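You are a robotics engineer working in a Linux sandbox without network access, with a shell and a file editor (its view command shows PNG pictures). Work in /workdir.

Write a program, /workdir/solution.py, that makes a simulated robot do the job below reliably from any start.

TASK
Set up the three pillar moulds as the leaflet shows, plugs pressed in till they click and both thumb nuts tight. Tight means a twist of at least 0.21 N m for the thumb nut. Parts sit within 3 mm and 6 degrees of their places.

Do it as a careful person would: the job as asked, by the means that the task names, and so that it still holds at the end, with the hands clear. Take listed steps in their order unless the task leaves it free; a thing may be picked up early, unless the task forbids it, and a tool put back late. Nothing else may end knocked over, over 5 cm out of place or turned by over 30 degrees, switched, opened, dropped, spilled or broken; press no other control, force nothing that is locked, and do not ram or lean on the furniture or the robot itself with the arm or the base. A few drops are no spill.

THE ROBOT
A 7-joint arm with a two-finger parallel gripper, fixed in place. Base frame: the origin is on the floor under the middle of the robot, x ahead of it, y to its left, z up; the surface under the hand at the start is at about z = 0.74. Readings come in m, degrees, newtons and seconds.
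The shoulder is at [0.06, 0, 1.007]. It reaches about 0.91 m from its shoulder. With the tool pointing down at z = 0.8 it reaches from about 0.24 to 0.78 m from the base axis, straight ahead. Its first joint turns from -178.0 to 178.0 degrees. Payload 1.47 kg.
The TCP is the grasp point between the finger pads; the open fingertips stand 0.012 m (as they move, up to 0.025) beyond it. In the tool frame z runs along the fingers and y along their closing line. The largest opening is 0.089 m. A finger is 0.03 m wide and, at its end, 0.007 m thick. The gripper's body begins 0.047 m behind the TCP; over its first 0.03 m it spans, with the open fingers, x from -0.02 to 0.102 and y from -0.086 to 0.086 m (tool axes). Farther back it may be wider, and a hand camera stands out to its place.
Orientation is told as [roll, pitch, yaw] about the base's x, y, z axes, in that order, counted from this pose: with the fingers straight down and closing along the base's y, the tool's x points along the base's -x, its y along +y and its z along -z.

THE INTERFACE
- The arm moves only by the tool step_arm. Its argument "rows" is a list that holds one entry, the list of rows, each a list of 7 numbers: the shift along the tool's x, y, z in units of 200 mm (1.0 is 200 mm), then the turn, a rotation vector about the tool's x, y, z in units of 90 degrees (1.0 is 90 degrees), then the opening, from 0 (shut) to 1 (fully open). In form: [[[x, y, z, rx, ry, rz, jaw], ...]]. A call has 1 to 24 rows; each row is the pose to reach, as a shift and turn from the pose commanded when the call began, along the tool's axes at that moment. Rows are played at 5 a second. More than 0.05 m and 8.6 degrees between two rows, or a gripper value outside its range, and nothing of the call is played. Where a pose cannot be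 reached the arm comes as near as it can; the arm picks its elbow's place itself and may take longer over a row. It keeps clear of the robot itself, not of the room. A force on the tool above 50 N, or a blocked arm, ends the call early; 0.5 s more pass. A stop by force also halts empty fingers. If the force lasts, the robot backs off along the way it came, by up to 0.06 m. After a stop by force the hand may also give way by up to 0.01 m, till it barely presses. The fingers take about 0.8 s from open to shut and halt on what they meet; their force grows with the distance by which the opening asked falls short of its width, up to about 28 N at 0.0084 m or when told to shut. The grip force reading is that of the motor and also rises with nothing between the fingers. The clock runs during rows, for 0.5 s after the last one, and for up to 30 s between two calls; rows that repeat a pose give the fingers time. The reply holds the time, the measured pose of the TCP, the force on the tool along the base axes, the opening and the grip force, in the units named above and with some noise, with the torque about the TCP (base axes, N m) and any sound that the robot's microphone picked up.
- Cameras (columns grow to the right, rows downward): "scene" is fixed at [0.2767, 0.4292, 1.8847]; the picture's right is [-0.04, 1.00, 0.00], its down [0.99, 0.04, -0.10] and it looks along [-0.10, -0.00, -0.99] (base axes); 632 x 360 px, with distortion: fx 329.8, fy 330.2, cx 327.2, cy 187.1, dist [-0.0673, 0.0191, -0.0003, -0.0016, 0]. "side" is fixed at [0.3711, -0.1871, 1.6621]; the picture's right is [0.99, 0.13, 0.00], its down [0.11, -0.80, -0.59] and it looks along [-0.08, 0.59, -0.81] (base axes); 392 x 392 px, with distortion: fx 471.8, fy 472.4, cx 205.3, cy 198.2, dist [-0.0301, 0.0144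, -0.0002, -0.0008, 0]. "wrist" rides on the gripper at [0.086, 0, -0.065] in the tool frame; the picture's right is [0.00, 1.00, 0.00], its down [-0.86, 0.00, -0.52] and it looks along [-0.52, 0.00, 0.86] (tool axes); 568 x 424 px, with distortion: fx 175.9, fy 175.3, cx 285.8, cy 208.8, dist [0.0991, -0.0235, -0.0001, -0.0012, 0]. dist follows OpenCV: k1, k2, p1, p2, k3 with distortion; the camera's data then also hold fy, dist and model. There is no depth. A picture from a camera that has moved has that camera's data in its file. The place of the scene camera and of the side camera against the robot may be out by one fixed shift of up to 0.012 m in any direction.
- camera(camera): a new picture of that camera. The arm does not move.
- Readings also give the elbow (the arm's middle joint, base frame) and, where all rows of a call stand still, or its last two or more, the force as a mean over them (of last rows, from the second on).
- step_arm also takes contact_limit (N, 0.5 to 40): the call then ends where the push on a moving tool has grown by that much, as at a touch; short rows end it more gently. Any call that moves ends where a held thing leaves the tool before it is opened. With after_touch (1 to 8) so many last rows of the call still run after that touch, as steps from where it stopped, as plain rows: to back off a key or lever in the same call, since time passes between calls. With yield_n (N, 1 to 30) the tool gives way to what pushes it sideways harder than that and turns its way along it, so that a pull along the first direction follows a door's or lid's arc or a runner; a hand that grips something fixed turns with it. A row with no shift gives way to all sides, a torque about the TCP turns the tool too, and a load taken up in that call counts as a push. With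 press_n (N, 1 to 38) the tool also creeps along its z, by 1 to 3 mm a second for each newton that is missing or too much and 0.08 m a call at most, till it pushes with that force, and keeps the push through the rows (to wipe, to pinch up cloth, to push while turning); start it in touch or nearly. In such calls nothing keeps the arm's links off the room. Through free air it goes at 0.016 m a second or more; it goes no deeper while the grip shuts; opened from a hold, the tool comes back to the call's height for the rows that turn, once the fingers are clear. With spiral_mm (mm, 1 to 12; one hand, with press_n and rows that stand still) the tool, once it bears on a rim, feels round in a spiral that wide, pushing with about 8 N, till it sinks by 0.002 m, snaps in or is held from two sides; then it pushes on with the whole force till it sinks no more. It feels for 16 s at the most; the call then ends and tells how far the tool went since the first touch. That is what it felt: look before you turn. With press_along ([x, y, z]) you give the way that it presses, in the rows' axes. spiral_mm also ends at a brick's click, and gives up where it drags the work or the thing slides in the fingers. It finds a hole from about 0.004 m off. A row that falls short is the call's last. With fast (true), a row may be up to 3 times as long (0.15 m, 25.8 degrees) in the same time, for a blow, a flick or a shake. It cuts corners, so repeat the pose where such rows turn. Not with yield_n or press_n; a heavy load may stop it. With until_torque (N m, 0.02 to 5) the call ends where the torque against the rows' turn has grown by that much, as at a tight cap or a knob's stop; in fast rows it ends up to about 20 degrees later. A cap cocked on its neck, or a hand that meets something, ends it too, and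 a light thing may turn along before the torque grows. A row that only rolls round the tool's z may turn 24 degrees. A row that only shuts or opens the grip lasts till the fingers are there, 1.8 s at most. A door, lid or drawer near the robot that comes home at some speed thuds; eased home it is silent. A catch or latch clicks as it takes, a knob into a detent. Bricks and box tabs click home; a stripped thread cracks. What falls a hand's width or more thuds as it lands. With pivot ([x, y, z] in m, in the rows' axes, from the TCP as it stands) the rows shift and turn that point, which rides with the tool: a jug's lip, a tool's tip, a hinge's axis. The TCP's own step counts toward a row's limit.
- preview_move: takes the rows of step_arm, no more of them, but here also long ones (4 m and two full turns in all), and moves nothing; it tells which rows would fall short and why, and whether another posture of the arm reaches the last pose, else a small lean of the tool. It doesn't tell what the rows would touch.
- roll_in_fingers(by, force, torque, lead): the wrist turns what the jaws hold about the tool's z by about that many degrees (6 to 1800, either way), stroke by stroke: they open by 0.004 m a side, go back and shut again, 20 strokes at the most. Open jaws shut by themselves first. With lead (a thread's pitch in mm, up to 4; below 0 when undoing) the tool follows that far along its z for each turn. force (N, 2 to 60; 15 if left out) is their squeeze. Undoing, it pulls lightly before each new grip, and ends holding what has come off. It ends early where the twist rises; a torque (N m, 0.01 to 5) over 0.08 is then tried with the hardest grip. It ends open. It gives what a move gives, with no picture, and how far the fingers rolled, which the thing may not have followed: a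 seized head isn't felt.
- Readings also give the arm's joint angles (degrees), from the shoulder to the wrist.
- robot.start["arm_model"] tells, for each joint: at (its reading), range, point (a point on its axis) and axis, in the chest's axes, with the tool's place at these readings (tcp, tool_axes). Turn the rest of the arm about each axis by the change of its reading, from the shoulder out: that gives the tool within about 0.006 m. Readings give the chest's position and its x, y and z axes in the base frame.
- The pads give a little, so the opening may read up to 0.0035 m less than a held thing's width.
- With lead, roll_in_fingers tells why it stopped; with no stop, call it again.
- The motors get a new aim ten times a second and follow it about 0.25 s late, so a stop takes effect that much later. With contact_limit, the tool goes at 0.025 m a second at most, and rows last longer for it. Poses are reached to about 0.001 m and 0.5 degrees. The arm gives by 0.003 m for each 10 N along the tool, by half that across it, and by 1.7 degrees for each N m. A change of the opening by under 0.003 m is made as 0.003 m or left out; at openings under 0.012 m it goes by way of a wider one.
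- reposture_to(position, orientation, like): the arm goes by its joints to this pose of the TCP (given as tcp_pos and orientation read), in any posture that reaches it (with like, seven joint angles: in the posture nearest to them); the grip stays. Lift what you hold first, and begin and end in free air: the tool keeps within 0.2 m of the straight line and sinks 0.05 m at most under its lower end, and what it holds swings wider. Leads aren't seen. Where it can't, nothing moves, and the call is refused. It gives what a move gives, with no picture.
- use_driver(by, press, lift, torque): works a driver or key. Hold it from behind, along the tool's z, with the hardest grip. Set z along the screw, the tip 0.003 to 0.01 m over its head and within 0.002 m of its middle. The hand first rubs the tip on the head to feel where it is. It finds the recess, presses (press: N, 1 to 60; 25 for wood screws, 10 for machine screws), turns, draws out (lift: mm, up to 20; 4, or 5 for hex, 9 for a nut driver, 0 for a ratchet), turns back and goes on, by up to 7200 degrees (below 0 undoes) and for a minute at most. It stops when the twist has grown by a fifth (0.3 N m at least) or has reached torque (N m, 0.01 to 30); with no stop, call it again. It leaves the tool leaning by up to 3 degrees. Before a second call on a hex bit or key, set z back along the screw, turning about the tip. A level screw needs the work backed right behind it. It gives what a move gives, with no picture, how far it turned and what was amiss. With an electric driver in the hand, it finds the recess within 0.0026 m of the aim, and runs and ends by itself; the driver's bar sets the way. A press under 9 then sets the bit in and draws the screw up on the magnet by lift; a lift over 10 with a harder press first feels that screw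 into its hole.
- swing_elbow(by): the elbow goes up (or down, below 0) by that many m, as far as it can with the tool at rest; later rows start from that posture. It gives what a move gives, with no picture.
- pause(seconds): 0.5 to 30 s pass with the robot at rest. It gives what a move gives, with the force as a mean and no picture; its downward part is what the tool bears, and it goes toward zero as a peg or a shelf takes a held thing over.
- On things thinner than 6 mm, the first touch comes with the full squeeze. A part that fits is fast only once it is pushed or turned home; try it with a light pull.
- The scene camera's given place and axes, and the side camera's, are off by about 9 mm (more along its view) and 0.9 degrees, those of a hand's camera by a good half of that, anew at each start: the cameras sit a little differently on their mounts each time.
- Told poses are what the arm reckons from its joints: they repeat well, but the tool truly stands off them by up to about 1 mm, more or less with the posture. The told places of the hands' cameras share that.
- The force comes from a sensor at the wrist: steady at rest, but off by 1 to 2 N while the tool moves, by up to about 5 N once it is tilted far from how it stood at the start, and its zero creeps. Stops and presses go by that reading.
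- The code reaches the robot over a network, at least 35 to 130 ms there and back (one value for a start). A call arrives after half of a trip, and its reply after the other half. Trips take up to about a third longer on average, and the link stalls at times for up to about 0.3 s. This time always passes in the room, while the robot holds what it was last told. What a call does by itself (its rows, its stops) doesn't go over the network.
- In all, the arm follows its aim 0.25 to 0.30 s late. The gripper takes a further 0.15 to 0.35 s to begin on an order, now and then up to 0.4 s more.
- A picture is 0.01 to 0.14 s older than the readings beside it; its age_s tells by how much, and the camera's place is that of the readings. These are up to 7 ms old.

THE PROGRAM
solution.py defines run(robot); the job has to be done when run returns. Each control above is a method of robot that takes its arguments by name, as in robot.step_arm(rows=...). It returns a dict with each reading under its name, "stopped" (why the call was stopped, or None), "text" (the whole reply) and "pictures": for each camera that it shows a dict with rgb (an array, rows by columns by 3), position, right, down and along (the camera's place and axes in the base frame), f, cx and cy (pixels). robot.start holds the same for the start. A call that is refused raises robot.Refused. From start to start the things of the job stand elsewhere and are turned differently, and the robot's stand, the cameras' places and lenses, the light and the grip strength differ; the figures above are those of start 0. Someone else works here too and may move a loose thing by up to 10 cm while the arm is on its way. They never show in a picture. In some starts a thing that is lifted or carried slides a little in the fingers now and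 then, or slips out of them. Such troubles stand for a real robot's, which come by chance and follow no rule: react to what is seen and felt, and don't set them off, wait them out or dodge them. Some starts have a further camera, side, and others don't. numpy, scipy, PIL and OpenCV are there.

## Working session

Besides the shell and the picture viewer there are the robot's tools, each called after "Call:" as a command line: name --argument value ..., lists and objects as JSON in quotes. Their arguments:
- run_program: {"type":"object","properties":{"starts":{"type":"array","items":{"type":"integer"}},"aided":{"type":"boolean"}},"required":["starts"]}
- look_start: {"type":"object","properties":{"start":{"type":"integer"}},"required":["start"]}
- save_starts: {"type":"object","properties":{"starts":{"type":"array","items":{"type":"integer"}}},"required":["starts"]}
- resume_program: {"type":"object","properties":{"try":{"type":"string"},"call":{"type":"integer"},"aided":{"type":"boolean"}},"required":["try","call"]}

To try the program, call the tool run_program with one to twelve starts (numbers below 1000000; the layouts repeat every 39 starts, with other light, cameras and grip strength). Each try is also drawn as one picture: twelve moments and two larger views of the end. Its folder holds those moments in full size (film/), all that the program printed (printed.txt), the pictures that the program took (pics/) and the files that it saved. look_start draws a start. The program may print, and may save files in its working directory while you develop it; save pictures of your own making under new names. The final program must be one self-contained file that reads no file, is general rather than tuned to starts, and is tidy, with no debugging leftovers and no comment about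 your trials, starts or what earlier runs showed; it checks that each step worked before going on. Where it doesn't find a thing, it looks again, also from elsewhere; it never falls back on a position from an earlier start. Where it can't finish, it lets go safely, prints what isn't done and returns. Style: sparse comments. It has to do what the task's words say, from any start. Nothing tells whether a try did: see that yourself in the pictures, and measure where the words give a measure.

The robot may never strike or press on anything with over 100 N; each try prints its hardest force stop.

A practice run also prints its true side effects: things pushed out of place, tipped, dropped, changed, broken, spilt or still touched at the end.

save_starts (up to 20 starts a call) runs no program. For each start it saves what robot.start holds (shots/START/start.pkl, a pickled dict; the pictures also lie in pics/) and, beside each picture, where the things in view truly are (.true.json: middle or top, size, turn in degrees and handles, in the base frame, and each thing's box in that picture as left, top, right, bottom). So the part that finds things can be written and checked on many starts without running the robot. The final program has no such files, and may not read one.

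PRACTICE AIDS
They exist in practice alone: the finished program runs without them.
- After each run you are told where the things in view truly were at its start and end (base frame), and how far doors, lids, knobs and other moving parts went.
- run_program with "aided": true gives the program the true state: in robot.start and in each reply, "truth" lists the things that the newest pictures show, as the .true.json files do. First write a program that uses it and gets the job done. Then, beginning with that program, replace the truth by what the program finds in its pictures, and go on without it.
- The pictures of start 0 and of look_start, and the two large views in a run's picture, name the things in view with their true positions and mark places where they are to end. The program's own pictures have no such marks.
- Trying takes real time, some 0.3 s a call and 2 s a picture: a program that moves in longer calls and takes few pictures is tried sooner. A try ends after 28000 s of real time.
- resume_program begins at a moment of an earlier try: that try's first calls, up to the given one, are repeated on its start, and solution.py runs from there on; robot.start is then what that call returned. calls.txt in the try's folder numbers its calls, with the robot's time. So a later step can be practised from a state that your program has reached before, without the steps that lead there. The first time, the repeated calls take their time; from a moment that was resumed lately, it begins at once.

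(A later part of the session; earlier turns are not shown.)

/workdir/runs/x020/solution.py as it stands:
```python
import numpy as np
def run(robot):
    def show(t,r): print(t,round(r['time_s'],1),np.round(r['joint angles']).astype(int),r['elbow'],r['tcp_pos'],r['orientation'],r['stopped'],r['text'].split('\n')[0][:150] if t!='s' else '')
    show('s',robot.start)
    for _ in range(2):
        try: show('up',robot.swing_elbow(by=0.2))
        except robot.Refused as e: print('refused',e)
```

```bash
cd /workdir && sed -n 1,620p solution.py
```

```text
"""Sets up three pillar moulds: plugs, tubes, wick bar, thumb nuts, wick pins.

Lengths are in mm and angles in degrees. Places are in the bench frame: its origin lies on
the table under the middle of the mould base, x runs along the base, y away from the robot.
A hand pose is (x, y, z, yaw, tilt): the camera side of the hand faces yaw, and the fingers
lean that way by tilt.
"""
import collections
import contextlib
import functools
import heapq
import itertools
import re
from dataclasses import dataclass, field, replace

import cv2
import numpy as np
from scipy.spatial.transform import Rotation

TABLE_Z = 740.0
FULL_OPEN = 88.8
UP = np.array([0.0, 0.0, 1.0])


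class Trouble(Exception):
    """A step did not go as planned."""


class NoWay(Trouble):
    """The hand has no clear way to a pose."""


def wrap(angle):
    return (angle + 180.0) % 360.0 - 180.0


def heading(yaw):
    a = np.radians(yaw)
    return np.stack([np.cos(a), np.sin(a), np.zeros_like(a)], -1)


def bearing(v):
    return np.degrees(np.arctan2(v[..., 1], v[..., 0]))


def norm(v):
    return np.linalg.norm(v, axis=-1)


def dot(a, b):
    return (a * b).sum(-1)


def unit(v):
    return v / (norm(v)[..., None] + 1e-12)


def across(v, axis):
    """The direction of v, seen along an axis."""
    return unit(v - dot(v, axis)[..., None] * axis)


def spin(yaw):
    return np.stack([heading(yaw), heading(yaw + 90.0), UP], -1)


def tool_axes(pose):
    pose = np.asarray(pose, float)
    ahead, tilt = heading(pose[..., 3]), np.radians(pose[..., 4:5])
    x = np.cos(tilt) * ahead + np.sin(tilt) * UP
    z = np.sin(tilt) * ahead - np.cos(tilt) * UP
    return np.stack([x, np.cross(z, x), z], -1)


def raised(pose, by):
    return np.asarray(pose, float) + [0, 0, by, 0, 0]


@dataclass
class Frame:
    """The bench frame, as seen from the robot's base."""
    origin: np.ndarray
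    yaw: float

    def point(self, p):
        return (p - self.origin) @ spin(self.yaw)

    def axes(self, axes):
        return spin(self.yaw).T @ axes


# ---------------------------------------------------------------- the hand's shape

CAMERA_IN_TOOL = np.array([85.0, 0.0, -66.0])


def tip_reach(opening):
    """How far the fingertips stand beyond the TCP."""
    return np.sqrt(55.0 ** 2 - (opening / 2 - 9) ** 2) - 29.9


def block_points(near, far, spacing=5.0):
    """Surface points of a block between two rectangles, each (x0, x1, y0, y1, z)."""
    near, far = np.array(near, float), np.array(far, float)
    sizes = (max(near[1] - near[0], far[1] - far[0]), max(near[3] - near[2], far[3] - far[2]),
             abs(far - near).max())
    a, b, c = np.meshgrid(*(np.linspace(0, 1, int(size / spacing) + 2) for size in sizes))
    shell = (a % 1 == 0) | (b % 1 == 0) | (c % 1 == 0)
    a, b, cut = a[shell], b[shell], near + c[shell][:, None] * (far - near)
    return np.stack([cut[:, 0] + a * (cut[:, 1] - cut[:, 0]),
                     cut[:, 2] + b * (cut[:, 3] - cut[:, 2]), cut[:, 4]], 1)


@functools.lru_cache(None)
def hand_pieces(opening):
    """Convex pieces of the hand, as points in the tool frame."""
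    tip, gap = tip_reach(opening), opening / 2
    elbow_y = np.interp(opening, [0, 40, 89], [53, 70, 86])
    elbow_z = np.interp(opening, [0, 40, 89], [-40, -51, -70])
    pad, knuckle = (-15.5, 15.5, gap, gap + 7), (-15.5, 15.5, gap, gap + 13)
    elbow = (-15.5, 15.5, min(gap, 25), elbow_y)
    finger = [block_points((*pad, tip), (*pad, tip - 12)),
              block_points((*knuckle, tip - 12), (*knuckle, tip - 38)),
              block_points((*knuckle, tip - 38), (*elbow, elbow_z + 6), 6),
              block_points((*elbow, elbow_z + 6), (-15.5, 15.5, 25, 50, -100), 8)]
    pieces = finger + [piece * [1, -1, 1] for piece in finger] + [
        block_points((-23, 23, -51, 51, -47), (-38, 38, -51, 51, -100), 6),
        block_points((-38, 38, -51, 51, -100), (-40, 40, -56, 51, -175), 10),
        block_points((-40, 40, -40, 40, -175), (-45, 45, -45, 45, -300), 16),
        block_points((-56, -33, -19, 19, -80), (-56, -33, -19, 19, -120), 6)]
    for piece in pieces:
        chamfer = max(76, elbow_y + 7) - abs(piece[:, 1])
        piece[:, 0] = np.clip(piece[:, 0], -chamfer, chamfer)
    camera = block_points((-13, 13, -13, 13, 1), (-13, 13, -13, 13, -25))
    return pieces + [CAMERA_IN_TOOL + camera @ Rotation.from_euler("y", -31, degrees=True).as_matrix().T,
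                     block_points((70, 98, -12, 12, -88), (30, 60, -12, 12, -130), 8)]


# ---------------------------------------------------------------- the arm

@dataclass
class Posture:
    head: np.ndarray            # where the hand's axis passes the wrist
    wrist: np.ndarray
    elbow: np.ndarray
    slack: np.ndarray           # how far the wrist stays from the outer and the inner end of its reach
    roll: np.ndarray            # the last three joints; the wrist flips over where it is not bent
    bend: np.ndarray
    twist: np.ndarray

    @property
    def leeway(self):
        return np.min([self.slack - 4, 100 - abs(self.roll), self.bend - 13, 172 - abs(self.twist)], 0)

    @property
    def strain(self):
        cost = (0.4 * np.maximum(0, 30 - self.slack) + 0.3 * np.maximum(0, abs(self.roll) - 25)
                + np.maximum(0, 25 - self.bend) + 0.3 * np.maximum(0, abs(self.twist) - 135) + 0.01 * abs(self.twist))
        return np.where(self.leeway > 4, cost, np.inf)


class Arm:
    def __init__(self, robot):
        self.robot = robot
        self.reply = robot.start
        self.frame = Frame(np.array([0.0, 0.0, TABLE_Z]), 0.0)
        self.opening = FULL_OPEN
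        model = robot.start["arm_model"]
        joints = np.array(model["point"]) * 1000
        chest = np.array(robot.start["chest position"]) * 1000
        self.shoulder_in_base = chest + joints[0] @ np.array(robot.start["chest axes"])
        self.upper_arm, self.forearm = norm(joints[3] - joints[1]), norm(joints[4] - joints[3])
        self.crook = np.arccos(abs(unit(joints[4] - joints[3]) @ model["axis"][4]))
        to_tcp = np.array(model["tcp"]) * 1000 - joints[4]
        self.hand_length = abs(to_tcp @ np.array(model["axis"][6]))
        self.wrist_link = np.sqrt(to_tcp @ to_tcp - self.hand_length ** 2)

    @property
    def shoulder(self):
        return self.frame.point(self.shoulder_in_base)

    @property
    def tcp(self):
        return self.frame.point(np.array(self.reply["tcp_pos"]) * 1000)

    @property
    def axes(self):
        turn = Rotation.from_euler("xyz", self.reply["orientation"], degrees=True)
        return self.frame.axes(turn.as_matrix() @ np.diag([-1.0, 1.0, -1.0]))

    @property
    def pose(self):
        axes = self.axes
        return np.array([*self.tcp, bearing(axes[:, 1]) + 90, np.degrees(np.arcsin(axes[2, 0]))])

    @property
    def width(self):
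        return self.reply["grip_width"] * 1000

    @property
    def home(self):
        """An easy pose, high up between the robot and the mould base."""
        azimuth = bearing(-self.shoulder)
        return np.array([*(self.shoulder + 300 * heading(azimuth))[:2], 400, azimuth, 0])

    @property
    def wound(self):
        joints = np.abs(self.reply["joint angles"])
        return joints[0] > 150 or joints[2] > 75 or joints[4] > 100

    def posture(self, poses):
        """How the arm stands at these poses with its elbow on top."""
        poses = np.asarray(poses, float)
        x, y, z = np.moveaxis(tool_axes(poses), -1, 0)
        head = poses[..., :3] - self.hand_length * z
        along = unit(head - self.shoulder)
        for _ in range(4):
            wrist = head - self.wrist_link * across(along, z)
            out, distance = unit(wrist - self.shoulder), norm(wrist - self.shoulder)[..., None]
            down = across(-UP, out)
            cosine = (distance ** 2 + self.forearm ** 2 - self.upper_arm ** 2) / (2 * distance * self.forearm)
            dip = np.arccos(np.clip(cosine, -1, 1))
            along = np.cos(dip + self.crook) * out + np.sin(dip + self.crook) * down
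        side = np.cross(out, down)
        return Posture(head, wrist, elbow=wrist - self.forearm * (np.cos(dip) * out + np.sin(dip) * down),
                       slack=np.minimum(self.upper_arm + self.forearm - distance, distance - 110)[..., 0],
                       roll=np.degrees(np.arctan2(dot(z, side), dot(z, np.cross(side, along)))),
                       bend=np.degrees(np.arccos(np.clip(dot(z, along), -1, 1))),
                       twist=np.degrees(np.arctan2(dot(along, y), dot(along, x))))

    def line(self, start, goal, step=45.0, turn=8.0):
        """Poses from start to goal, turning the way that the last joint allows."""
        start, goal = np.array(start, float), np.array(goal, float)
        change = goal - start
        change[3] = wrap(change[3])
        if abs(change[3]) > 6:
            swing = wrap(bearing(goal[:3] - self.shoulder) - bearing(start[:3] - self.shoulder))
            first, last = self.posture([start, goal]).twist
            change[3] += 360 * round((swing + last - first - change[3]) / 360)
        count = int(max(norm(change[:3]) / step, norm(change[3:]) / turn)) + 1
        return start + np.arange(1, count + 1)[:, None] / count * change

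    def play(self, poses, **options):
        """One call of rows, counted from the measured pose. Tells whether it ran through."""
        tcp, axes = self.tcp, self.axes
        rows = [[*((pose[:3] - tcp) @ axes / 200),
                 *(Rotation.from_matrix(axes.T @ tool_axes(pose)).as_rotvec(degrees=True) / 90),
                 np.clip(self.opening / FULL_OPEN, 0, 1)] for pose in poses]
        self.reply = self.robot.step_arm(rows=[np.array(rows).tolist()], **options)
        return not self.reply["stopped"] and not any("out of reach" in key for key in self.reply)

    def follow(self, poses):
        poses = list(poses)
        while poses:
            batch, poses = poses[:23], poses[23:]
            if not self.play(batch + batch[-1:]):
                raise Trouble(self.reply["stopped"] or "a pose is out of reach")

    def move(self, goal, step=45.0):
        self.follow(self.line(self.pose, goal, step))

    def struggle(self, goal):
        """Goes as near to goal as the arm's posture lets it."""
        for _ in self.line(self.pose, goal, 30):
            self.play(self.line(self.pose, goal, 30)[:1])
            if self.reply["stopped"]:
                raise Trouble(self.reply["stopped"])

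    def grip(self, opening):
        self.opening = min(opening, FULL_OPEN)
        self.reply = self.robot.step_arm(rows=[[[0, 0, 0, 0, 0, 0, self.opening / FULL_OPEN]]])

    def touch(self, goal, force=3.0, step=2.0):
        """Goes gently towards goal till something is in the way. Returns the height left."""
        step = max(step, norm(goal[:3] - self.tcp) / 22)
        self.play(self.line(self.pose, goal, step), contact_limit=force)
        if "left the tool" in (self.reply["stopped"] or ""):
            raise Trouble(self.reply["stopped"])
        return self.tcp[2] - goal[2]

    def press(self, force, rows=2, **options):
        self.play([self.pose] * rows, press_n=force, press_along=(-UP @ self.axes).tolist(), **options)

    def roll(self, by, force, torque, lead):
        self.reply = self.robot.roll_in_fingers(by=float(by), force=force, torque=torque, lead=lead)
        self.opening = self.width
        return abs(self.reply["fingers rolled"])

    def lift_elbow(self):
        if abs(self.reply["joint angles"][2]) > 20:
            with contextlib.suppress(self.robot.Refused):
                self.reply = self.robot.swing_elbow(by=0.2)

    def unwind(self, pose):
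        """Goes to pose with the elbow up and the arm in one upright plane."""
        place = self.frame.origin + spin(self.frame.yaw) @ pose[:3]
        axes = spin(self.frame.yaw) @ tool_axes(pose) @ np.diag([-1.0, 1.0, -1.0])
        posture = np.array([bearing(place - self.shoulder_in_base), -10, 0, 110, 0, 80, -self.posture(pose).twist])
        for share in (0.5, 1):
            like = share * posture + (1 - share) * np.array(self.reply["joint angles"])
            with contextlib.suppress(self.robot.Refused):
                self.reply = self.robot.reposture_to(
                    position=(place / 1000).tolist(), like=like.tolist(),
                    orientation=Rotation.from_matrix(axes).as_euler("xyz", degrees=True).tolist())

    def picture(self, camera="wrist"):
        return self.robot.camera(camera=camera)["pictures"][camera]


# ---------------------------------------------------------------- pictures

class View:
    """A picture and the place of its camera in the bench frame."""

    def __init__(self, picture):
        self.lens = picture
        self.image = cv2.GaussianBlur(picture["rgb"].astype(np.float32), (0, 0), 0.6) / 200
        self.told_position = np.array(picture["position"]) * 1000
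        u, _, vt = np.linalg.svd(np.stack([picture["right"], picture["down"], picture["along"]], 1))
        self.told_axes = u @ vt
        self.free = np.ones(self.image.shape[:2], np.float32)

    def locate(self, frame, mount=np.zeros(6)):
        """mount: how the camera sits off its told place, in mm and mrad."""
        self.position = frame.point(self.told_position + self.told_axes @ mount[:3])
        self.axes = frame.axes(self.told_axes @ Rotation.from_rotvec(mount[3:] / 1000).as_matrix())
        return self

    def project(self, points):
        local = (points - self.position) @ self.axes
        depth = np.maximum(local[..., 2], 1.0)
        x, y = local[..., 0] / depth, local[..., 1] / depth
        k1, k2, p1, p2, k3 = self.lens["dist"]
        r2 = np.minimum(x * x + y * y, 4.5)
        gain = 1 + r2 * (k1 + r2 * (k2 + r2 * k3))
        column = x * gain + 2 * p1 * x * y + p2 * (r2 + 2 * x * x)
        row = y * gain + p1 * (r2 + 2 * y * y) + 2 * p2 * x * y
        return np.stack([self.lens["f"] * column + self.lens["cx"],
                         self.lens["fy"] * row + self.lens["cy"]], -1) - 0.5

    def sample(self, pixels, image=None):
        image = self.image if image is None else image
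        grid = np.clip(pixels, -99, 9999).astype(np.float32).reshape(len(pixels), -1, 2)
        values = cv2.remap(image, grid[..., 0], grid[..., 1], cv2.INTER_LINEAR)
        return values.reshape(pixels.shape[:-1] + image.shape[2:])

    def colours(self, points):
        """The colours at these points, and whether the points are in view."""
        pixels = self.project(points)
        return self.sample(pixels), self.sample(pixels, self.free) > 0.99

    def hide(self, points, margin=3):
        """Marks what lies behind a convex thing as unseen."""
        points = points[(points - self.position) @ self.axes[:, 2] > 12]
        if len(points) > 2:
            hull = cv2.convexHull(np.int32(self.project(points)))
            cv2.fillConvexPoly(self.free, hull, 0)
            cv2.polylines(self.free, [hull], True, 0, 2 * margin)

    def hide_hand(self, tcp, axes, opening, margin=3):
        for piece in hand_pieces(round(opening))[:9]:
            self.hide(tcp + piece @ axes.T, margin)

    def balance(self):
        """Scales the colours so that the table is white."""
        rgb, seen = self.colours(plane_grid(np.arange(-470, 470, 6), np.arange(-105, 195, 6), 0))
        if seen.sum() > 20:
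            rgb = rgb[seen]
            brightness = rgb.mean(1)
            low, high = np.percentile(brightness, [55, 85])
            self.image /= np.median(rgb[(brightness >= low) & (brightness <= high)], axis=0)


def plane_grid(xs, ys, z):
    x, y = np.meshgrid(xs, ys)
    return np.stack([x, y, np.full(x.shape, z)], -1).astype(float)


# An outline is an array of rows: point, tangent, outward direction, tint. The tint weighs the
# colours so that they are higher inside than outside; rows with no tint don't count, and
# shiny ones take an edge of either kind.

DARK = np.array([-1, -1, -1]) / 3
SHINY = -DARK


def circle(centre, radius, tint=DARK, count=32):
    outward = heading(np.arange(count) * 360.0 / count)
    return np.hstack([centre + radius * outward, np.cross(UP, outward), outward, np.tile(tint, (count, 1))])


def segment(a, b, outward, tint=DARK, count=8):
    a, b = np.array(a, float), np.array(b, float)
    return np.hstack([np.linspace(a, b, count), np.tile([*unit(b - a), *outward, *tint], (count, 1))])


def flanks(eye, low, high, radius, tint=DARK):
    """The two sides of an upright rod, as seen from eye."""
    aside = np.degrees(np.arccos(min(radius / norm((eye - low)[:2]), 1.0)))
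    return np.vstack([segment(low + radius * out, high + radius * out, out, tint, int(norm(high - low) / 5) + 2)
                      for out in heading(bearing(eye - low) + np.array([-aside, aside]))])


def box_outline(eye, half, top, tint):
    """The outer edge of a box that stands round the z axis, as seen from eye."""
    parts = []
    for axis, side in itertools.product((0, 1), (-1, 1)):
        outward, run = side * np.eye(3)[axis], (half[1 - axis] - 2) * np.eye(3)[1 - axis]
        middle = half[axis] * outward + top * (eye @ outward < half[axis]) * UP
        parts.append(segment(middle - run, middle + run, outward, tint, (6, 24)[axis]))
    return np.vstack(parts)


def only(outline, rows):
    outline[:, 9:] *= np.reshape(rows, (-1, 1))
    return outline


def far_side(eye, outline):
    return only(outline, dot(unit(eye - outline[:, :3]), outline[:, 6:9]) < -0.15)


def silhouette(eye, stack, tints):
    """The outer edge of a stack of cylinders round the z axis, each (radius, bottom, top)."""
    parts = []
    for (radius, low, high), tint in zip(stack, tints):
        parts += [circle(z * UP, radius, tint) for z in (low, high) if radius > 3]
        parts.append(flanks(eye, (low + 2) * UP, (high - 2) * UP, radius, tint))
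    outline = np.vstack(parts)
    rays = outline[:, :3] + 0.3 * outline[:, 6:9] - eye
    for radius, *ends in stack:
        a, b = ((eye + rays * (z - eye[2]) / (rays[:, 2:] + 1e-9))[:, :2] for z in ends)
        nearest = np.clip(dot(a, a - b) / (norm(a - b) ** 2 + 1e-9), 0, 1)
        only(outline, norm(a + nearest[:, None] * (b - a)) > radius)
    return outline


def find_edges(view, outline, reach):
    """The strongest edge across each point of an outline: pixels, normals and contrasts."""
    points, along, outward, tint = np.split(outline, 4, axis=1)
    pixels = view.project(points)
    tangent = unit(view.project(points + 0.1 * along) - pixels)
    normal = tangent[:, ::-1] * [1, -1]
    normal *= np.sign(((view.project(points + 0.1 * outward) - pixels) * normal).sum(1))[:, None]
    steps = np.arange(-reach - 1, reach + 1.01, 0.25)
    rays = pixels[:, None] + steps[:, None] * normal[:, None]
    rgb = sum(view.sample(rays + side * tangent[:, None]) for side in (-0.7, 0, 0.7)) / 3
    profile = (rgb * tint[:, None]).sum(2)
    drop, steps = profile[:, :-6] - profile[:, 6:], steps[3:-3]
    drop = np.where((tint > 0).all(1)[:, None], abs(drop), drop)
    best = drop.argmax(1)
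    inner = np.clip(best, 1, len(steps) - 2)
    before, peak, after = (drop[np.arange(len(points)), inner + k] for k in (-1, 0, 1))
    offset = steps[inner] + 0.125 * np.clip((before - after) / (before - 2 * peak + after - 1e-9), -2, 2)
    usable = tint.any(1) & (view.sample(rays, view.free).min(1) > 0.99)
    return pixels + offset[:, None] * normal, normal, np.where(usable, peak * (best == inner), np.nan)


def fit_outline(views, start, outline, reaches, hold=0.01):
    """Fits the values so that outline(values, view) lies on edges in all the views.

    hold ties them to the start. Returns them and the share of the outline that lies on edges.
    """
    values = np.array(start, float)
    hold = hold * np.ones(len(values))
    for reach in reaches:
        edges = [find_edges(view, outline(values, view), reach) for view in views]

        def misfit(trial):
            return np.concatenate([
                ((view.project(outline(trial, view)[:, :3]) - pixels) * normal).sum(1)[contrast > 0.025]
                for view, (pixels, normal, contrast) in zip(views, edges)])

        error = misfit(values)
        slope = np.stack([(misfit(values + step) - error) / 0.02 for step in 0.02 * np.eye(len(values))], 1)
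        change = np.zeros(len(values))
        for _ in range(8):
            weighted = slope.T / (1 + ((error + slope @ change) / max(0.5, reach / 5)) ** 2)
            change = -np.linalg.solve(weighted @ slope + np.diag(hold ** 2),
                                      weighted @ error + hold ** 2 * (values - start))
        values = values + change
    seen = sum(np.isfinite(contrast).sum() for _, _, contrast in edges)
    return values, (abs(misfit(values)) < 1.2).sum() / max(seen, 12)


# ---------------------------------------------------------------- the base and the camera's mount

BASE_HALF = (130.0, 35.0)
BASE_TOP = 12.0
SOCKET_X = (-66.0, -5.0, 62.0)
SOCKET_BORE = (13.2, 17.2, 21.2)
SOCKET_TOP = 19.0
POST_X = (-112.0, 112.0)
POST_TOP = 128.0
POST_RADIUS = 4.0


def spot_base(views):
    """The dark green base on the white table: how well it shows, and its frame."""
    grid = plane_grid(np.arange(-400, 1000, 4), np.arange(-900, 900, 4), BASE_TOP)
    green = 0
    for view in views:
        rgb, seen = view.locate(Frame(TABLE_Z * UP, 0.0)).colours(grid)
        rgb = cv2.GaussianBlur(rgb, (0, 0), 0.8) + 0.01
        rgb /= cv2.dilate(cv2.blur(rgb, (3, 3)), np.ones((25, 25)))
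        redness, yellowness = chroma(rgb)
        green += seen * ramp(-redness, 0.02, 0.045) * ramp(abs(yellowness), 0.06, 0.04) * ramp(rgb[..., 1], 0.8, 0.7)

    def match(yaw):
        off = beside(plane_grid(*[4 * np.arange(-42, 43)] * 2, 0), (0, 0, yaw, *BASE_HALF, 0, 0))
        plate, border = off < 0, (off > 10) & (off < 30)
        score = smooth(green, plate / plate.sum() - border / border.sum())
        origin = grid[np.unravel_index(score.argmax(), score.shape)] + (TABLE_Z - BASE_TOP) * UP
        return score.max(), Frame(origin, wrap(yaw + 180 * (heading(yaw + 90) @ origin < 0)))

    _, frame = best_fit(map(match, range(0, 180, 10)))
    return best_fit(map(match, frame.yaw + np.arange(-6, 7)))


def plate_outline(eye):
    """The base plate's outer edge as seen from about eye."""
    x, y = BASE_HALF
    parts = []
    for side in (-1, 1):
        z = 0 if eye[1] * side > y else BASE_TOP
        parts.append(segment([4 - x, side * y, z], [x - 4, side * y, z], [0, side, 0], count=40))
        z = 0 if eye[0] * side > x else BASE_TOP
        parts += [segment([side * x, half * 16, z], [side * x, half * (y - 2), z], [side, 0, 0], count=6)
                  for half in (-1, 1)]
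    return np.vstack(parts)


def fittings_outline(view):
    """The sockets' bores and the tops of the posts."""
    parts = [far_side(view.position, circle([x, 0, SOCKET_TOP], bore)) for x, bore in zip(SOCKET_X, SOCKET_BORE)]
    for x in POST_X:
        top = np.array([x, 0, POST_TOP])
        post = np.vstack([flanks(view.position, top - 50 * UP, top - 2 * UP, POST_RADIUS),
                          far_side(view.position, circle(top, POST_RADIUS, count=24))])
        parts.append(only(post, norm((view.position - top)[:2]) > 50))
    return np.vstack(parts)


def calibrate(views, frame):
    """The base's frame, the hand camera's mount and the fit's quality, from views of the base."""
    plates = {view: plate_outline(view.locate(frame).position) for view in views}

    def framed(values):
        return Frame(frame.origin + [values[6], values[7], 0], frame.yaw + values[8] / 10)

    def plate(values, view):
        return plates[view.locate(framed(values), values[:6])]

    def whole(values, view):
        return np.vstack([plate(values, view), fittings_outline(view)])

    values, _ = fit_outline(views, np.zeros(9), plate, (20, 14, 9, 6, 4))
    values, share = fit_outline(views, values, whole, (3, 2, 2))
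    return framed(values), values[:6], share


# ---------------------------------------------------------------- the things on the table

COLOURS = ("yellow", "red", "blue")
TAN = np.array([0, 0, -1.0])
TINTS = np.array([[0, 1.0, -1.0], [1.0, -1.0, 0], [-1.0, 0, 1.0]])
PLUG_FOOT, PLUG_FLANGE, PLUG_HOLE, PLUG_HEIGHT = 8.2, 13.3, 15.5, 24.3
TUBE_HEIGHT, TUBE_WALL = 80.0, 2.7
BAR_WIDTH, BAR_HEIGHT, BAR_TOP = 18.0, 14.0, 119.0
NUT_COLLAR, NUT_RADIUS, NUT_HEIGHT = 4.0, 13.6, 15.2
PIN_LENGTH, PIN_HEAD, PIN_RADIUS, PIN_FOOT = 117.0, 19.0, 7.5, 8.0
BLOCK_WIDTH, BLOCK_HEIGHT = 50.0, 40.0
BOXES = {"bar": 125.0, "block": 65.0}       # half lengths
LEAFLET_HALF, LEAFLET_HEIGHT, LEAFLET_LEAN = 210.0, 300.0, 0.17
RESTS = {"plug": (113, 53, 180, 0, 155, 25), "tube": (90, 0, 65),      # leans on the table, then propped on the base
         "nut": (90, 180, 0, 150, 30), "pin": (86.5, 78, 95, 104)}


@dataclass(eq=False)
class Part:
    kind: str
    size: int = 0
    at: np.ndarray = None       # the middle of its foot
    yaw: float = 0.0
    lean: float = 0.0           # how far it is tipped over, with its foot towards yaw
    seated: bool = False
    roll: float = 0.0           # how far a bar is rolled over, with its marks towards its left

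    def __str__(self):
        which = {"plug": COLOURS, "tube": ("slim", "medium", "wide")}.get(self.kind)
        return f"{which[self.size]} {self.kind}" if which else self.kind

    @property
    def stack(self):
        """Its shape as cylinders (radius, bottom, top), from the foot up."""
        more = 4.0 * self.size
        return {"plug": [(12.7 + more, 0, PLUG_FOOT), (18.8 + more, PLUG_FOOT, PLUG_FLANGE),
                         (14.1 + more, PLUG_FLANGE, PLUG_HEIGHT)],
                "tube": [(18 + more, 0, TUBE_HEIGHT)],
                "bar": [(BAR_HEIGHT / 2, 0, BAR_WIDTH) if self.roll % 180 else (BAR_WIDTH / 2, 0, BAR_HEIGHT)],
                "block": [(BLOCK_WIDTH / 2, 0, BLOCK_HEIGHT)],
                "nut": [(7.5, 0, NUT_COLLAR), (NUT_RADIUS, NUT_COLLAR, NUT_HEIGHT)],
                "pin": [(1.3, 0, PIN_LENGTH - PIN_HEAD), (PIN_RADIUS, PIN_LENGTH - PIN_HEAD, PIN_LENGTH)]}[self.kind]

    @property
    def tipped(self):
        return abs(self.lean) > 30

    @property
    def upright(self):
        return not self.tipped and not self.roll

    @property
    def round(self):
        """Whether it looks the same from all sides."""
        return self.kind not in BOXES and self.lean % 180 == 0

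    @property
    def radius(self):
        return max(self.stack)[0]
```

Call:
run_program --starts '[295,296,297,298,299,300,301,302,303,304,305,306]' --aided false

```text
start 295: the program ran to its end; ended at 1130 s after 418 calls; force stops 0; side effects: none; picture: runs/050_start295/film.png
truly, at the start (base frame, m): slim mould tube middle [0.322, 0.513, 0.78], turned 71.0 degrees; wick pin middle [0.545, 0.222, 0.806], turned 153.0 degrees; medium mould tube middle [0.307, 0.359, 0.78], turned 8.0 degrees; wick pin middle [0.58, 0.203, 0.806], turned 153.0 degrees; wide mould tube middle [0.182, 0.746, 0.78], turned -43.0 degrees; wick pin middle [0.616, 0.185, 0.806], turned 153.0 degrees; wick bar middle [0.531, 0.115, 0.747], turned -48.0 degrees; mould plug middle [0.182, 0.502, 0.752], turned -97.0 degrees; mould plug middle [0.039, 0.708, 0.752], turned 11.0 degrees; mould plug middle [0.139, 0.601, 0.752], turned 118.0 degrees; thumb nut middle [0.471, 0.245, 0.747], turned -157.0 degrees; thumb nut middle [0.722, 0.227, 0.747], turned 98.0 degrees; mould leaflet middle [0.448, 0.525, 0.89], turned -44.0 degrees; pin block middle [0.58, 0.204, 0.76], turned -27.0 degrees
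truly, at the end (base frame, m): slim mould tube middle [0.296, 0.46, 0.805], turned 10.0 degrees; wick pin middle [0.387, 0.369, 0.819], turned 153.0 degrees; medium mould tube middle [0.34, 0.417, 0.805], turned 8.0 degrees; wick pin middle [0.34, 0.417, 0.819], turned 150.0 degrees; wide mould tube middle [0.387, 0.37, 0.805], turned 17.0 degrees; wick pin middle [0.296, 0.46, 0.819], turned 146.0 degrees; wick bar middle [0.343, 0.413, 0.852], turned -45.0 degrees; mould plug middle [0.296, 0.46, 0.765], turned -53.0 degrees; mould plug middle [0.339, 0.417, 0.765], turned 20.0 degrees; mould plug middle [0.387, 0.37, 0.764], turned 14.0 degrees; thumb nut middle [0.264, 0.493, 0.867], turned -28.0 degrees; thumb nut middle [0.422, 0.334, 0.866], turned -167.0 degrees; mould leaflet middle [0.448, 0.525, 0.89], turned -44.0 degrees
Setback: stopped in row 5: the held thing left the tool; the commanded pose is now the measured one.
Done.

start 296: the program ran to its end; ended at 1469 s after 533 calls; force stops 0; side effects: none; picture: runs/050_start296/film.png
truly, at the start (base frame, m): slim mould tube middle [0.511, 0.321, 0.78], turned 22.0 degrees; wick pin middle [0.521, -0.139, 0.806], turned 84.0 degrees; medium mould tube middle [0.417, 0.136, 0.78], turned 36.0 degrees; wick pin middle [0.517, -0.179, 0.806], turned 84.0 degrees; wide mould tube middle [0.623, 0.492, 0.78], turned 3.0 degrees; wick pin middle [0.512, -0.219, 0.806], turned 84.0 degrees; wick bar middle [0.433, -0.04, 0.747], turned -81.0 degrees; mould plug middle [0.433, 0.414, 0.752], turned 75.0 degrees; mould plug middle [0.611, 0.39, 0.752], turned 13.0 degrees; mould plug middle [0.491, 0.528, 0.752], turned -112.0 degrees; thumb nut middle [0.571, -0.331,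 0.747], turned 82.0 degrees; thumb nut middle [0.65, -0.16, 0.747], turned -109.0 degrees; pin block middle [0.518, -0.178, 0.76], turned -96.0 degrees; mould leaflet middle [0.629, 0.096, 0.89], turned -93.0 degrees
truly, at the end (base frame, m): slim mould tube middle [0.485, 0.166, 0.805], turned 49.0 degrees; wick pin middle [0.485, 0.039, 0.819], turned 73.0 degrees; medium mould tube middle [0.485, 0.105, 0.805], turned 26.0 degrees; wick pin middle [0.485, 0.104, 0.819], turned 81.0 degrees; wide mould tube middle [0.486, 0.038, 0.805], turned 11.0 degrees; wick pin middle [0.485, 0.166, 0.819], turned 81.0 degrees; wick bar middle [0.485, 0.1, 0.852], turned -90.0 degrees; mould plug middle [0.485, 0.166, 0.765], turned 115.0 degrees; mould plug middle [0.485, 0.105, 0.765], turned -29.0 degrees; mould plug middle [0.485, 0.038, 0.765], turned 126.0 degrees; thumb nut middle [0.485, 0.212, 0.867], turned -57.0 degrees; thumb nut middle [0.485, -0.012, 0.866], turned -178.0 degrees; mould leaflet middle [0.629, 0.096, 0.89], turned -93.0 degrees
Setback: stopped in row 14: the held thing left the tool; the commanded pose is now the measured one.
Setback: stopped in row 19: the held thing left the tool; the commanded pose is now the measured one.
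Setback: stopped in row 21: the held thing left the tool; the commanded pose is now the measured one.
Done.

start 297: the program ran to its end; ended at 998 s after 351 calls; force stops 0; side effects: none; picture: runs/050_start297/film.png
truly, at the start (base frame, m): slim mould tube middle [0.449, 0.339, 0.78], turned 28.0 degrees; wick pin middle [0.375, -0.301, 0.806], turned 95.0 degrees; medium mould tube middle [0.538, 0.216, 0.78], turned -45.0 degrees; wick pin middle [0.379, -0.341, 0.806], turned 95.0 degrees; wide mould tube middle [0.358, 0.372, 0.78], turned 62.0 degrees; wick pin middle [0.382, -0.38, 0.806], turned 95.0 degrees; wick bar middle [0.315, -0.325, 0.747], turned -88.0 degrees; mould plug middle [0.441, 0.01, 0.752], turned 117.0 degrees; mould plug middle [0.425, 0.138, 0.752], turned -25.0 degrees; mould plug middle [0.349, 0.239, 0.752], turned -133.0 degrees; thumb nut middle [0.451, -0.302, 0.747], turned -174.0 degrees; thumb nut middle [0.442, -0.456, 0.747], turned -17.0 degrees; mould leaflet middle [0.533, -0.072, 0.89], turned -90.0 degrees
truly, at the end (base frame, m): slim mould tube middle [0.385, 0.016, 0.805], turned 38.0 degrees; wick pin middle [0.385, -0.113, 0.819], turned 99.0 degrees; medium mould tube middle [0.386, -0.045, 0.805], turned -106.0 degrees; wick pin middle [0.385, -0.046, 0.819], turned 99.0 degrees; wide mould tube middle [0.385, -0.112, 0.805], turned 56.0 degrees; wick pin middle [0.385, 0.016, 0.819], turned 111.0 degrees; wick bar middle [0.385, -0.051, 0.852], turned -90.0 degrees; mould plug middle [0.385, 0.016, 0.765], turned 1.0 degrees; mould plug middle [0.385, -0.045, 0.765], turned -54.0 degrees; mould plug middle [0.385, -0.112, 0.765], turned 119.0 degrees; thumb nut middle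 [0.385, 0.062, 0.867], turned 35.0 degrees; thumb nut middle [0.385, -0.162, 0.866], turned 44.0 degrees; mould leaflet middle [0.533, -0.072, 0.89], turned -90.0 degrees
Done.

start 298: the program ran to its end; ended at 1109 s after 405 calls; force stops 0; side effects: none; picture: runs/050_start298/film.png
truly, at the start (base frame, m): slim mould tube middle [0.466, 0.383, 0.78], turned -166.0 degrees; wick pin middle [0.623, 0.262, 0.806], turned 135.0 degrees; medium mould tube middle [0.233, 0.727, 0.78], turned -152.0 degrees; wick pin middle [0.651, 0.234, 0.806], turned 135.0 degrees; wide mould tube middle [0.152, 0.664, 0.78], turned -128.0 degrees; wick pin middle [0.679, 0.205, 0.806], turned 135.0 degrees; wick bar middle [0.403, 0.261, 0.747], turned 144.0 degrees; mould plug middle [0.224, 0.604, 0.752], turned -34.0 degrees; mould plug middle [0.303, 0.664, 0.752], turned 166.0 degrees; mould plug middle [0.197, 0.5, 0.752], turned -129.0 degrees; thumb nut middle [0.656, 0.12, 0.747], turned 131.0 degrees; thumb nut middle [0.612, 0.151, 0.747], turned -73.0 degrees
truly, at the end (base frame, m): slim mould tube middle [0.332, 0.425, 0.805], turned -106.0 degrees; wick pin middle [0.376, 0.381, 0.819], turned 137.0 degrees; medium mould tube middle [0.374, 0.382, 0.805], turned -102.0 degrees; wick pin middle [0.332, 0.424, 0.819], turned 128.0 degrees; wide mould tube middle [0.422, 0.334, 0.805], turned -118.0 degrees; wick pin middle [0.422, 0.334, 0.819], turned 135.0 degrees; wick bar middle [0.379, 0.378, 0.852], turned -45.0 degrees; mould plug middle [0.332, 0.425, 0.765], turned 6.0 degrees; mould plug middle [0.375, 0.382, 0.765], turned 81.0 degrees; mould plug middle [0.422, 0.334, 0.765], turned -96.0 degrees; thumb nut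 middle [0.299, 0.457, 0.867], turned 51.0 degrees; thumb nut middle [0.458, 0.299, 0.866], turned -31.0 degrees; mould leaflet middle [0.491, 0.491, 0.89], turned -45.0 degrees
Setback: the blue plug is not where it was.
Done.

start 299: the program ran to its end; ended at 979 s after 333 calls; force stops 0; side effects: none; picture: runs/050_start299/film.png
truly, at the start (base frame, m): slim mould tube middle [0.105, 0.628, 0.78], turned 121.0 degrees; wick pin middle [0.531, 0.181, 0.806], turned 143.0 degrees; medium mould tube middle [0.115, 0.491, 0.78], turned -123.0 degrees; wick pin middle [0.563, 0.157, 0.806], turned 143.0 degrees; wide mould tube middle [0.141, 0.723, 0.78], turned 137.0 degrees; wick pin middle [0.595, 0.133, 0.806], turned 143.0 degrees; wick bar middle [0.499, 0.095, 0.747], turned -47.0 degrees; mould plug middle [0.237, 0.64, 0.752], turned -1.0 degrees; mould plug middle [0.192, 0.574, 0.752], turned -99.0 degrees; mould plug middle [0.193, 0.383, 0.752], turned -95.0 degrees; thumb nut middle [0.738, 0.152, 0.747], turned 111.0 degrees; thumb nut middle [0.647, 0.171, 0.747], turned 78.0 degrees; mould leaflet middle [0.469, 0.421, 0.89], turned -47.0 degrees; pin block middle [0.563, 0.158, 0.76], turned -37.0 degrees
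truly, at the end (base frame, m): slim mould tube middle [0.296, 0.39, 0.805], turned 140.0 degrees; wick pin middle [0.387, 0.299, 0.819], turned 144.0 degrees; medium mould tube middle [0.34, 0.347, 0.805], turned -159.0 degrees; wick pin middle [0.34, 0.346, 0.819], turned 144.0 degrees; wide mould tube middle [0.387, 0.299, 0.805], turned 158.0 degrees; wick pin middle [0.298, 0.39, 0.819], turned 139.0 degrees; wick bar middle [0.344, 0.343, 0.852], turned -45.0 degrees; mould plug middle [0.296, 0.39, 0.765], turned 19.0 degrees; mould plug middle [0.339, 0.346, 0.765], turned -124.0 degrees; mould plug middle [0.387, 0.299, 0.765], turned 169.0 degrees; thumb nut middle [0.422, 0.264, 0.866], turned -84.0 degrees; thumb nut middle [0.264, 0.422, 0.867], turned 91.0 degrees; mould leaflet middle [0.469, 0.421, 0.89], turned -47.0 degrees
Done.

start 300: the program ran to its end; ended at 1313 s after 478 calls; force stops 0; side effects: none; picture: runs/050_start300/film.png
truly, at the start (base frame, m): slim mould tube middle [0.185, 0.414, 0.78], turned -12.0 degrees; wick pin middle [0.417, 0.28, 0.806], turned 148.0 degrees; medium mould tube middle [0.2, 0.704, 0.78], turned -137.0 degrees; wick pin middle [0.451, 0.258, 0.806], turned 148.0 degrees; wide mould tube middle [0.017, 0.767, 0.78], turned -113.0 degrees; wick pin middle [0.485, 0.237, 0.806], turned 148.0 degrees; wick bar middle [0.461, 0.136, 0.747], turned -46.0 degrees; mould plug middle [0.065, 0.54, 0.752], turned 1.0 degrees; mould plug middle [0.12, 0.6, 0.752], turned -42.0 degrees; mould plug middle [0.085, 0.683, 0.752], turned -109.0 degrees; thumb nut middle [0.298, 0.299, 0.747], turned -99.0 degrees; thumb nut middle [0.525, 0.153, 0.747], turned 94.0 degrees; mould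 leaflet middle [0.371, 0.499, 0.89], turned -47.0 degrees
truly, at the end (base frame, m): slim mould tube middle [0.225, 0.461, 0.805], turned 17.0 degrees; wick pin middle [0.315, 0.37, 0.819], turned 144.0 degrees; medium mould tube middle [0.269, 0.417, 0.805], turned -147.0 degrees; wick pin middle [0.268, 0.417, 0.819], turned 143.0 degrees; wide mould tube middle [0.316, 0.369, 0.805], turned -58.0 degrees; wick pin middle [0.225, 0.46, 0.819], turned 144.0 degrees; wick bar middle [0.272, 0.414, 0.852], turned -45.0 degrees; mould plug middle [0.226, 0.46, 0.765], turned 13.0 degrees; mould plug middle [0.269, 0.417, 0.765], turned -43.0 degrees; mould plug middle [0.316, 0.37, 0.765], turned 143.0 degrees; thumb nut middle [0.351, 0.334, 0.866], turned 125.0 degrees; thumb nut middle [0.193, 0.493, 0.867], turned -26.0 degrees; mould leaflet middle [0.371, 0.499, 0.89], turned -47.0 degrees
Setback: stopped in row 5: the held thing left the tool; the commanded pose is now the measured one.
Setback: stopped in row 8: the held thing left the tool; the commanded pose is now the measured one.
Setback: stopped in row 5: the held thing left the tool; the commanded pose is now the measured one.
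Done.

start 301: the program ran to its end; ended at 943 s after 304 calls; force stops 0; side effects: none; picture: runs/050_start301/film.png
truly, at the start (base frame, m): slim mould tube middle [0.488, -0.167, 0.78], turned -175.0 degrees; wick pin middle [0.476, -0.282, 0.806], turned 67.0 degrees; medium mould tube middle [0.379, 0.328, 0.78], turned -177.0 degrees; wick pin middle [0.461, -0.319, 0.806], turned 67.0 degrees; wide mould tube middle [0.464, 0.324, 0.78], turned -23.0 degrees; wick pin middle [0.445, -0.356, 0.806], turned 67.0 degrees; wick bar middle [0.363, -0.155, 0.747], turned 88.0 degrees; mould plug middle [0.405, 0.159, 0.752], turned -177.0 degrees; mould plug middle [0.473, 0.157, 0.752], turned -132.0 degrees; mould plug middle [0.384, 0.435, 0.752], turned -135.0 degrees; thumb nut middle [0.568, -0.326, 0.747], turned -79.0 degrees; thumb nut middle [0.477, -0.456, 0.747], turned 73.0 degrees; mould leaflet middle [0.594, -0.035, 0.89], turned -90.0 degrees
truly, at the end (base frame, m): slim mould tube middle [0.435, 0.016, 0.805], turned 125.0 degrees; wick pin middle [0.436, 0.017, 0.819], turned 67.0 degrees; medium mould tube middle [0.435, -0.045, 0.805], turned 134.0 degrees; wick pin middle [0.435, -0.111, 0.819], turned 63.0 degrees; wide mould tube middle [0.435, -0.111, 0.805], turned -13.0 degrees; wick pin middle [0.435, -0.045, 0.819], turned 64.0 degrees; wick bar middle [0.435, -0.05, 0.852], turned -90.0 degrees; mould plug middle [0.435, 0.016, 0.765], turned -121.0 degrees; mould plug middle [0.435, -0.045, 0.765], turned -168.0 degrees; mould plug middle [0.435, -0.112, 0.765], turned 97.0 degrees; thumb nut middle [0.435, -0.162, 0.866], turned -1.0 degrees; thumb nut middle [0.435, 0.062, 0.867], turned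 -32.0 degrees; mould leaflet middle [0.594, -0.035, 0.89], turned -90.0 degrees
Done.

start 302: the program ran to its end; ended at 1119 s after 398 calls; force stops 0; side effects: none; picture: runs/050_start302/film.png
truly, at the start (base frame, m): slim mould tube middle [0.235, 0.375, 0.78], turned -32.0 degrees; wick pin middle [0.447, 0.275, 0.806], turned 139.0 degrees; medium mould tube middle [0.029, 0.694, 0.78], turned -113.0 degrees; wick pin middle [0.478, 0.249, 0.806], turned 139.0 degrees; wide mould tube middle [0.111, 0.763, 0.78], turned -18.0 degrees; wick pin middle [0.508, 0.222, 0.806], turned 139.0 degrees; wick bar middle [0.409, 0.184, 0.747], turned -45.0 degrees; mould plug middle [0.14, 0.44, 0.752], turned -48.0 degrees; mould plug middle [0.061, 0.549, 0.752], turned 30.0 degrees; mould plug middle [0.088, 0.638, 0.752], turned 48.0 degrees; thumb nut middle [0.581, 0.188, 0.747], turned -83.0 degrees; thumb nut middle [0.362, 0.403, 0.747], turned 36.0 degrees; mould leaflet middle [0.351, 0.54, 0.89], turned -46.0 degrees
truly, at the end (base frame, m): slim mould tube middle [0.19, 0.496, 0.805], turned -3.0 degrees; wick pin middle [0.281, 0.404, 0.819], turned 144.0 degrees; medium mould tube middle [0.233, 0.453, 0.805], turned -109.0 degrees; wick pin middle [0.233, 0.452, 0.819], turned 144.0 degrees; wide mould tube middle [0.28, 0.406, 0.805], turned 42.0 degrees; wick pin middle [0.191, 0.495, 0.819], turned 146.0 degrees; wick bar middle [0.238, 0.449, 0.852], turned -45.0 degrees; mould plug middle [0.19, 0.496, 0.765], turned 22.0 degrees; mould plug middle [0.233, 0.453, 0.765], turned 11.0 degrees; mould plug middle [0.281, 0.405, 0.765], turned 37.0 degrees; thumb nut middle [0.158, 0.528, 0.867], turned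 156.0 degrees; thumb nut middle [0.316, 0.37, 0.866], turned -87.0 degrees; mould leaflet middle [0.352, 0.54, 0.89], turned -46.0 degrees
Setback: stopped in row 17: the held thing left the tool; the commanded pose is now the measured one.
Setback: stopped in row 4: the held thing left the tool; the commanded pose is now the measured one.
Done.

start 303: the program ran to its end; ended at 1015 s after 384 calls; force stops 0; side effects: none; picture: runs/050_start303/film.png
truly, at the start (base frame, m): slim mould tube middle [0.269, 0.379, 0.78], turned 124.0 degrees; wick pin middle [0.521, 0.155, 0.806], turned 128.0 degrees; medium mould tube middle [0.316, 0.681, 0.78], turned -44.0 degrees; wick pin middle [0.546, 0.124, 0.806], turned 128.0 degrees; wide mould tube middle [0.084, 0.65, 0.78], turned -100.0 degrees; wick pin middle [0.571, 0.092, 0.806], turned 128.0 degrees; wick bar middle [0.694, 0.035, 0.747], turned 66.0 degrees; mould plug middle [0.17, 0.5, 0.752], turned -163.0 degrees; mould plug middle [0.181, 0.698, 0.752], turned 41.0 degrees; mould plug middle [0.233, 0.563, 0.752], turned -138.0 degrees; thumb nut middle [0.56, 0.278, 0.747], turned 40.0 degrees; thumb nut middle [0.713, 0.194, 0.747], turned -140.0 degrees
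truly, at the end (base frame, m): slim mould tube middle [0.332, 0.425, 0.805], turned 169.0 degrees; wick pin middle [0.423, 0.335, 0.819], turned 124.0 degrees; medium mould tube middle [0.374, 0.382, 0.805], turned -66.0 degrees; wick pin middle [0.374, 0.382, 0.819], turned 125.0 degrees; wide mould tube middle [0.423, 0.334, 0.805], turned -100.0 degrees; wick pin middle [0.333, 0.425, 0.819], turned 123.0 degrees; wick bar middle [0.379, 0.379, 0.852], turned -45.0 degrees; mould plug middle [0.332, 0.425, 0.765], turned -89.0 degrees; mould plug middle [0.375, 0.382, 0.765], turned 54.0 degrees; mould plug middle [0.422, 0.334, 0.765], turned 121.0 degrees; thumb nut middle [0.299, 0.457, 0.867], turned -71.0 degrees; thumb nut middle [0.458, 0.299, 0.866], turned -73.0 degrees; mould leaflet middle [0.491, 0.491, 0.89], turned -45.0 degrees
Done.

start 304: the program ran to its end; ended at 1067 s after 378 calls; force stops 0; side effects: none; picture: runs/050_start304/film.png
truly, at the start (base frame, m): slim mould tube middle [0.411, 0.463, 0.78], turned -150.0 degrees; wick pin middle [0.569, -0.113, 0.806], turned 56.0 degrees; medium mould tube middle [0.55, 0.258, 0.78], turned 160.0 degrees; wick pin middle [0.546, -0.146, 0.806], turned 56.0 degrees; wide mould tube middle [0.566, 0.425, 0.78], turned -168.0 degrees; wick pin middle [0.524, -0.179, 0.806], turned 56.0 degrees; wick bar middle [0.443, -0.104, 0.747], turned -81.0 degrees; mould plug middle [0.417, 0.333, 0.752], turned 179.0 degrees; mould plug middle [0.464, 0.54, 0.752], turned 48.0 degrees; mould plug middle [0.605, 0.525, 0.752], turned 177.0 degrees; thumb nut middle [0.589, -0.259, 0.747], turned -142.0 degrees; thumb nut middle [0.559, 0.101, 0.747], turned 112.0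 degrees; pin block middle [0.548, -0.146, 0.76], turned -124.0 degrees; corner post middle [0.35, -0.505, 0.81], turned -90.0 degrees; corner post middle [0.35, -0.555, 0.81], turned -90.0 degrees; top frame middle [0.225, -0.475, 0.746], turned -87.0 degrees
truly, at the end (base frame, m): slim mould tube middle [0.484, 0.216, 0.805], turned -158.0 degrees; wick pin middle [0.485, 0.215, 0.819], turned 66.0 degrees; medium mould tube middle [0.485, 0.156, 0.805], turned 99.0 degrees; wick pin middle [0.485, 0.087, 0.819], turned 49.0 degrees; wide mould tube middle [0.485, 0.089, 0.805], turned 176.0 degrees; wick pin middle [0.484, 0.155, 0.819], turned 63.0 degrees; wick bar middle [0.485, 0.149, 0.852], turned -90.0 degrees; mould plug middle [0.485, 0.216, 0.765], turned -145.0 degrees; mould plug middle [0.485, 0.155, 0.765], turned 13.0 degrees; mould plug middle [0.485, 0.088, 0.765], turned 76.0 degrees; thumb nut middle [0.485, 0.038, 0.866], turned -57.0 degrees; thumb nut middle [0.485, 0.262, 0.867], turned -101.0 degrees; mould leaflet middle [0.644, 0.15, 0.89], turned -90.0 degrees
Done.

start 305: the program ran to its end; ended at 1224 s after 449 calls; force stops 0; side effects: none; picture: runs/050_start305/film.png
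truly, at the start (base frame, m): slim mould tube middle [0.409, 0.224, 0.78], turned -102.0 degrees; wick pin middle [0.592, 0.235, 0.806], turned 140.0 degrees; medium mould tube middle [0.287, 0.677, 0.78], turned 114.0 degrees; wick pin middle [0.623, 0.209, 0.806], turned 140.0 degrees; wide mould tube middle [0.226, 0.621, 0.78], turned -8.0 degrees; wick pin middle [0.653, 0.183, 0.806], turned 140.0 degrees; wick bar middle [0.705, 0.041, 0.747], turned 132.0 degrees; mould plug middle [0.14, 0.659, 0.752], turned -169.0 degrees; mould plug middle [0.2, 0.486, 0.752], turned -99.0 degrees; mould plug middle [0.251, 0.395, 0.752], turned 71.0 degrees; thumb nut middle [0.728, 0.109, 0.747], turned -81.0 degrees; thumb nut middle [0.766, 0.189, 0.747], turned 42.0 degrees; mould leaflet middle [0.598, 0.386, 0.89], turned -45.0 degrees; pin block middle [0.623, 0.211, 0.76], turned -40.0 degrees
truly, at the end (base frame, m): slim mould tube middle [0.367, 0.39, 0.805], turned -52.0 degrees; wick pin middle [0.458, 0.299, 0.819], turned 145.0 degrees; medium mould tube middle [0.41, 0.346, 0.805], turned 53.0 degrees; wick pin middle [0.41, 0.345, 0.819], turned 160.0 degrees; wide mould tube middle [0.457, 0.299, 0.805], turned 10.0 degrees; wick pin middle [0.368, 0.389, 0.819], turned 145.0 degrees; wick bar middle [0.414, 0.343, 0.852], turned -45.0 degrees; mould plug middle [0.367, 0.39, 0.765], turned -143.0 degrees; mould plug middle [0.41, 0.346, 0.765], turned -127.0 degrees; mould plug middle [0.458, 0.299, 0.764], turned -19.0 degrees; thumb nut middle [0.334, 0.422, 0.867], turned 47.0 degrees; thumb nut middle [0.493, 0.264, 0.866], turned -60.0 degrees
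Setback: stopped in row 5: the held thing left the tool; the commanded pose is now the measured one.
Done.

start 306: the program ran to its end; ended at 1044 s after 379 calls; force stops 0; side effects: none; picture: runs/050_start306/film.png
truly, at the start (base frame, m): slim mould tube middle [0.252, 0.347, 0.78], turned 41.0 degrees; wick pin middle [0.387, 0.327, 0.806], turned 156.0 degrees; medium mould tube middle [0.139, 0.75, 0.78], turned -159.0 degrees; wick pin middle [0.424, 0.31, 0.806], turned 156.0 degrees; wide mould tube middle [-0.018, 0.756, 0.78], turned 89.0 degrees; wick pin middle [0.46, 0.294, 0.806], turned 156.0 degrees; wick bar middle [0.424, 0.15, 0.747], turned -44.0 degrees; mould plug middle [0.196, 0.575, 0.752], turned 144.0 degrees; mould plug middle [0.099, 0.607, 0.752], turned 42.0 degrees; mould plug middle [0.156, 0.429, 0.752], turned -147.0 degrees; thumb nut middle [0.526, 0.161, 0.747], turned 54.0 degrees; thumb nut middle [0.632, 0.224, 0.747], turned -152.0 degrees; mould leaflet middle [0.348, 0.551, 0.89], turned -45.0 degrees
truly, at the end (base frame, m): slim mould tube middle [0.19, 0.496, 0.805], turned 76.0 degrees; wick pin middle [0.281, 0.405, 0.819], turned 159.0 degrees; medium mould tube middle [0.233, 0.452, 0.805], turned 130.0 degrees; wick pin middle [0.234, 0.452, 0.819], turned 158.0 degrees; wide mould tube middle [0.281, 0.405, 0.805], turned 88.0 degrees; wick pin middle [0.191, 0.495, 0.819], turned 155.0 degrees; wick bar middle [0.238, 0.449, 0.852], turned -45.0 degrees; mould plug middle [0.19, 0.496, 0.765], turned 69.0 degrees; mould plug middle [0.233, 0.453, 0.765], turned 26.0 degrees; mould plug middle [0.281, 0.405, 0.765], turned 83.0 degrees; thumb nut middle [0.158, 0.528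, 0.867], turned -45.0 degrees; thumb nut middle [0.316, 0.37, 0.866], turned -66.0 degrees; mould leaflet middle [0.348, 0.551, 0.89], turned -45.0 degrees
Setback: the wide tube is not where it was.
Done.
```

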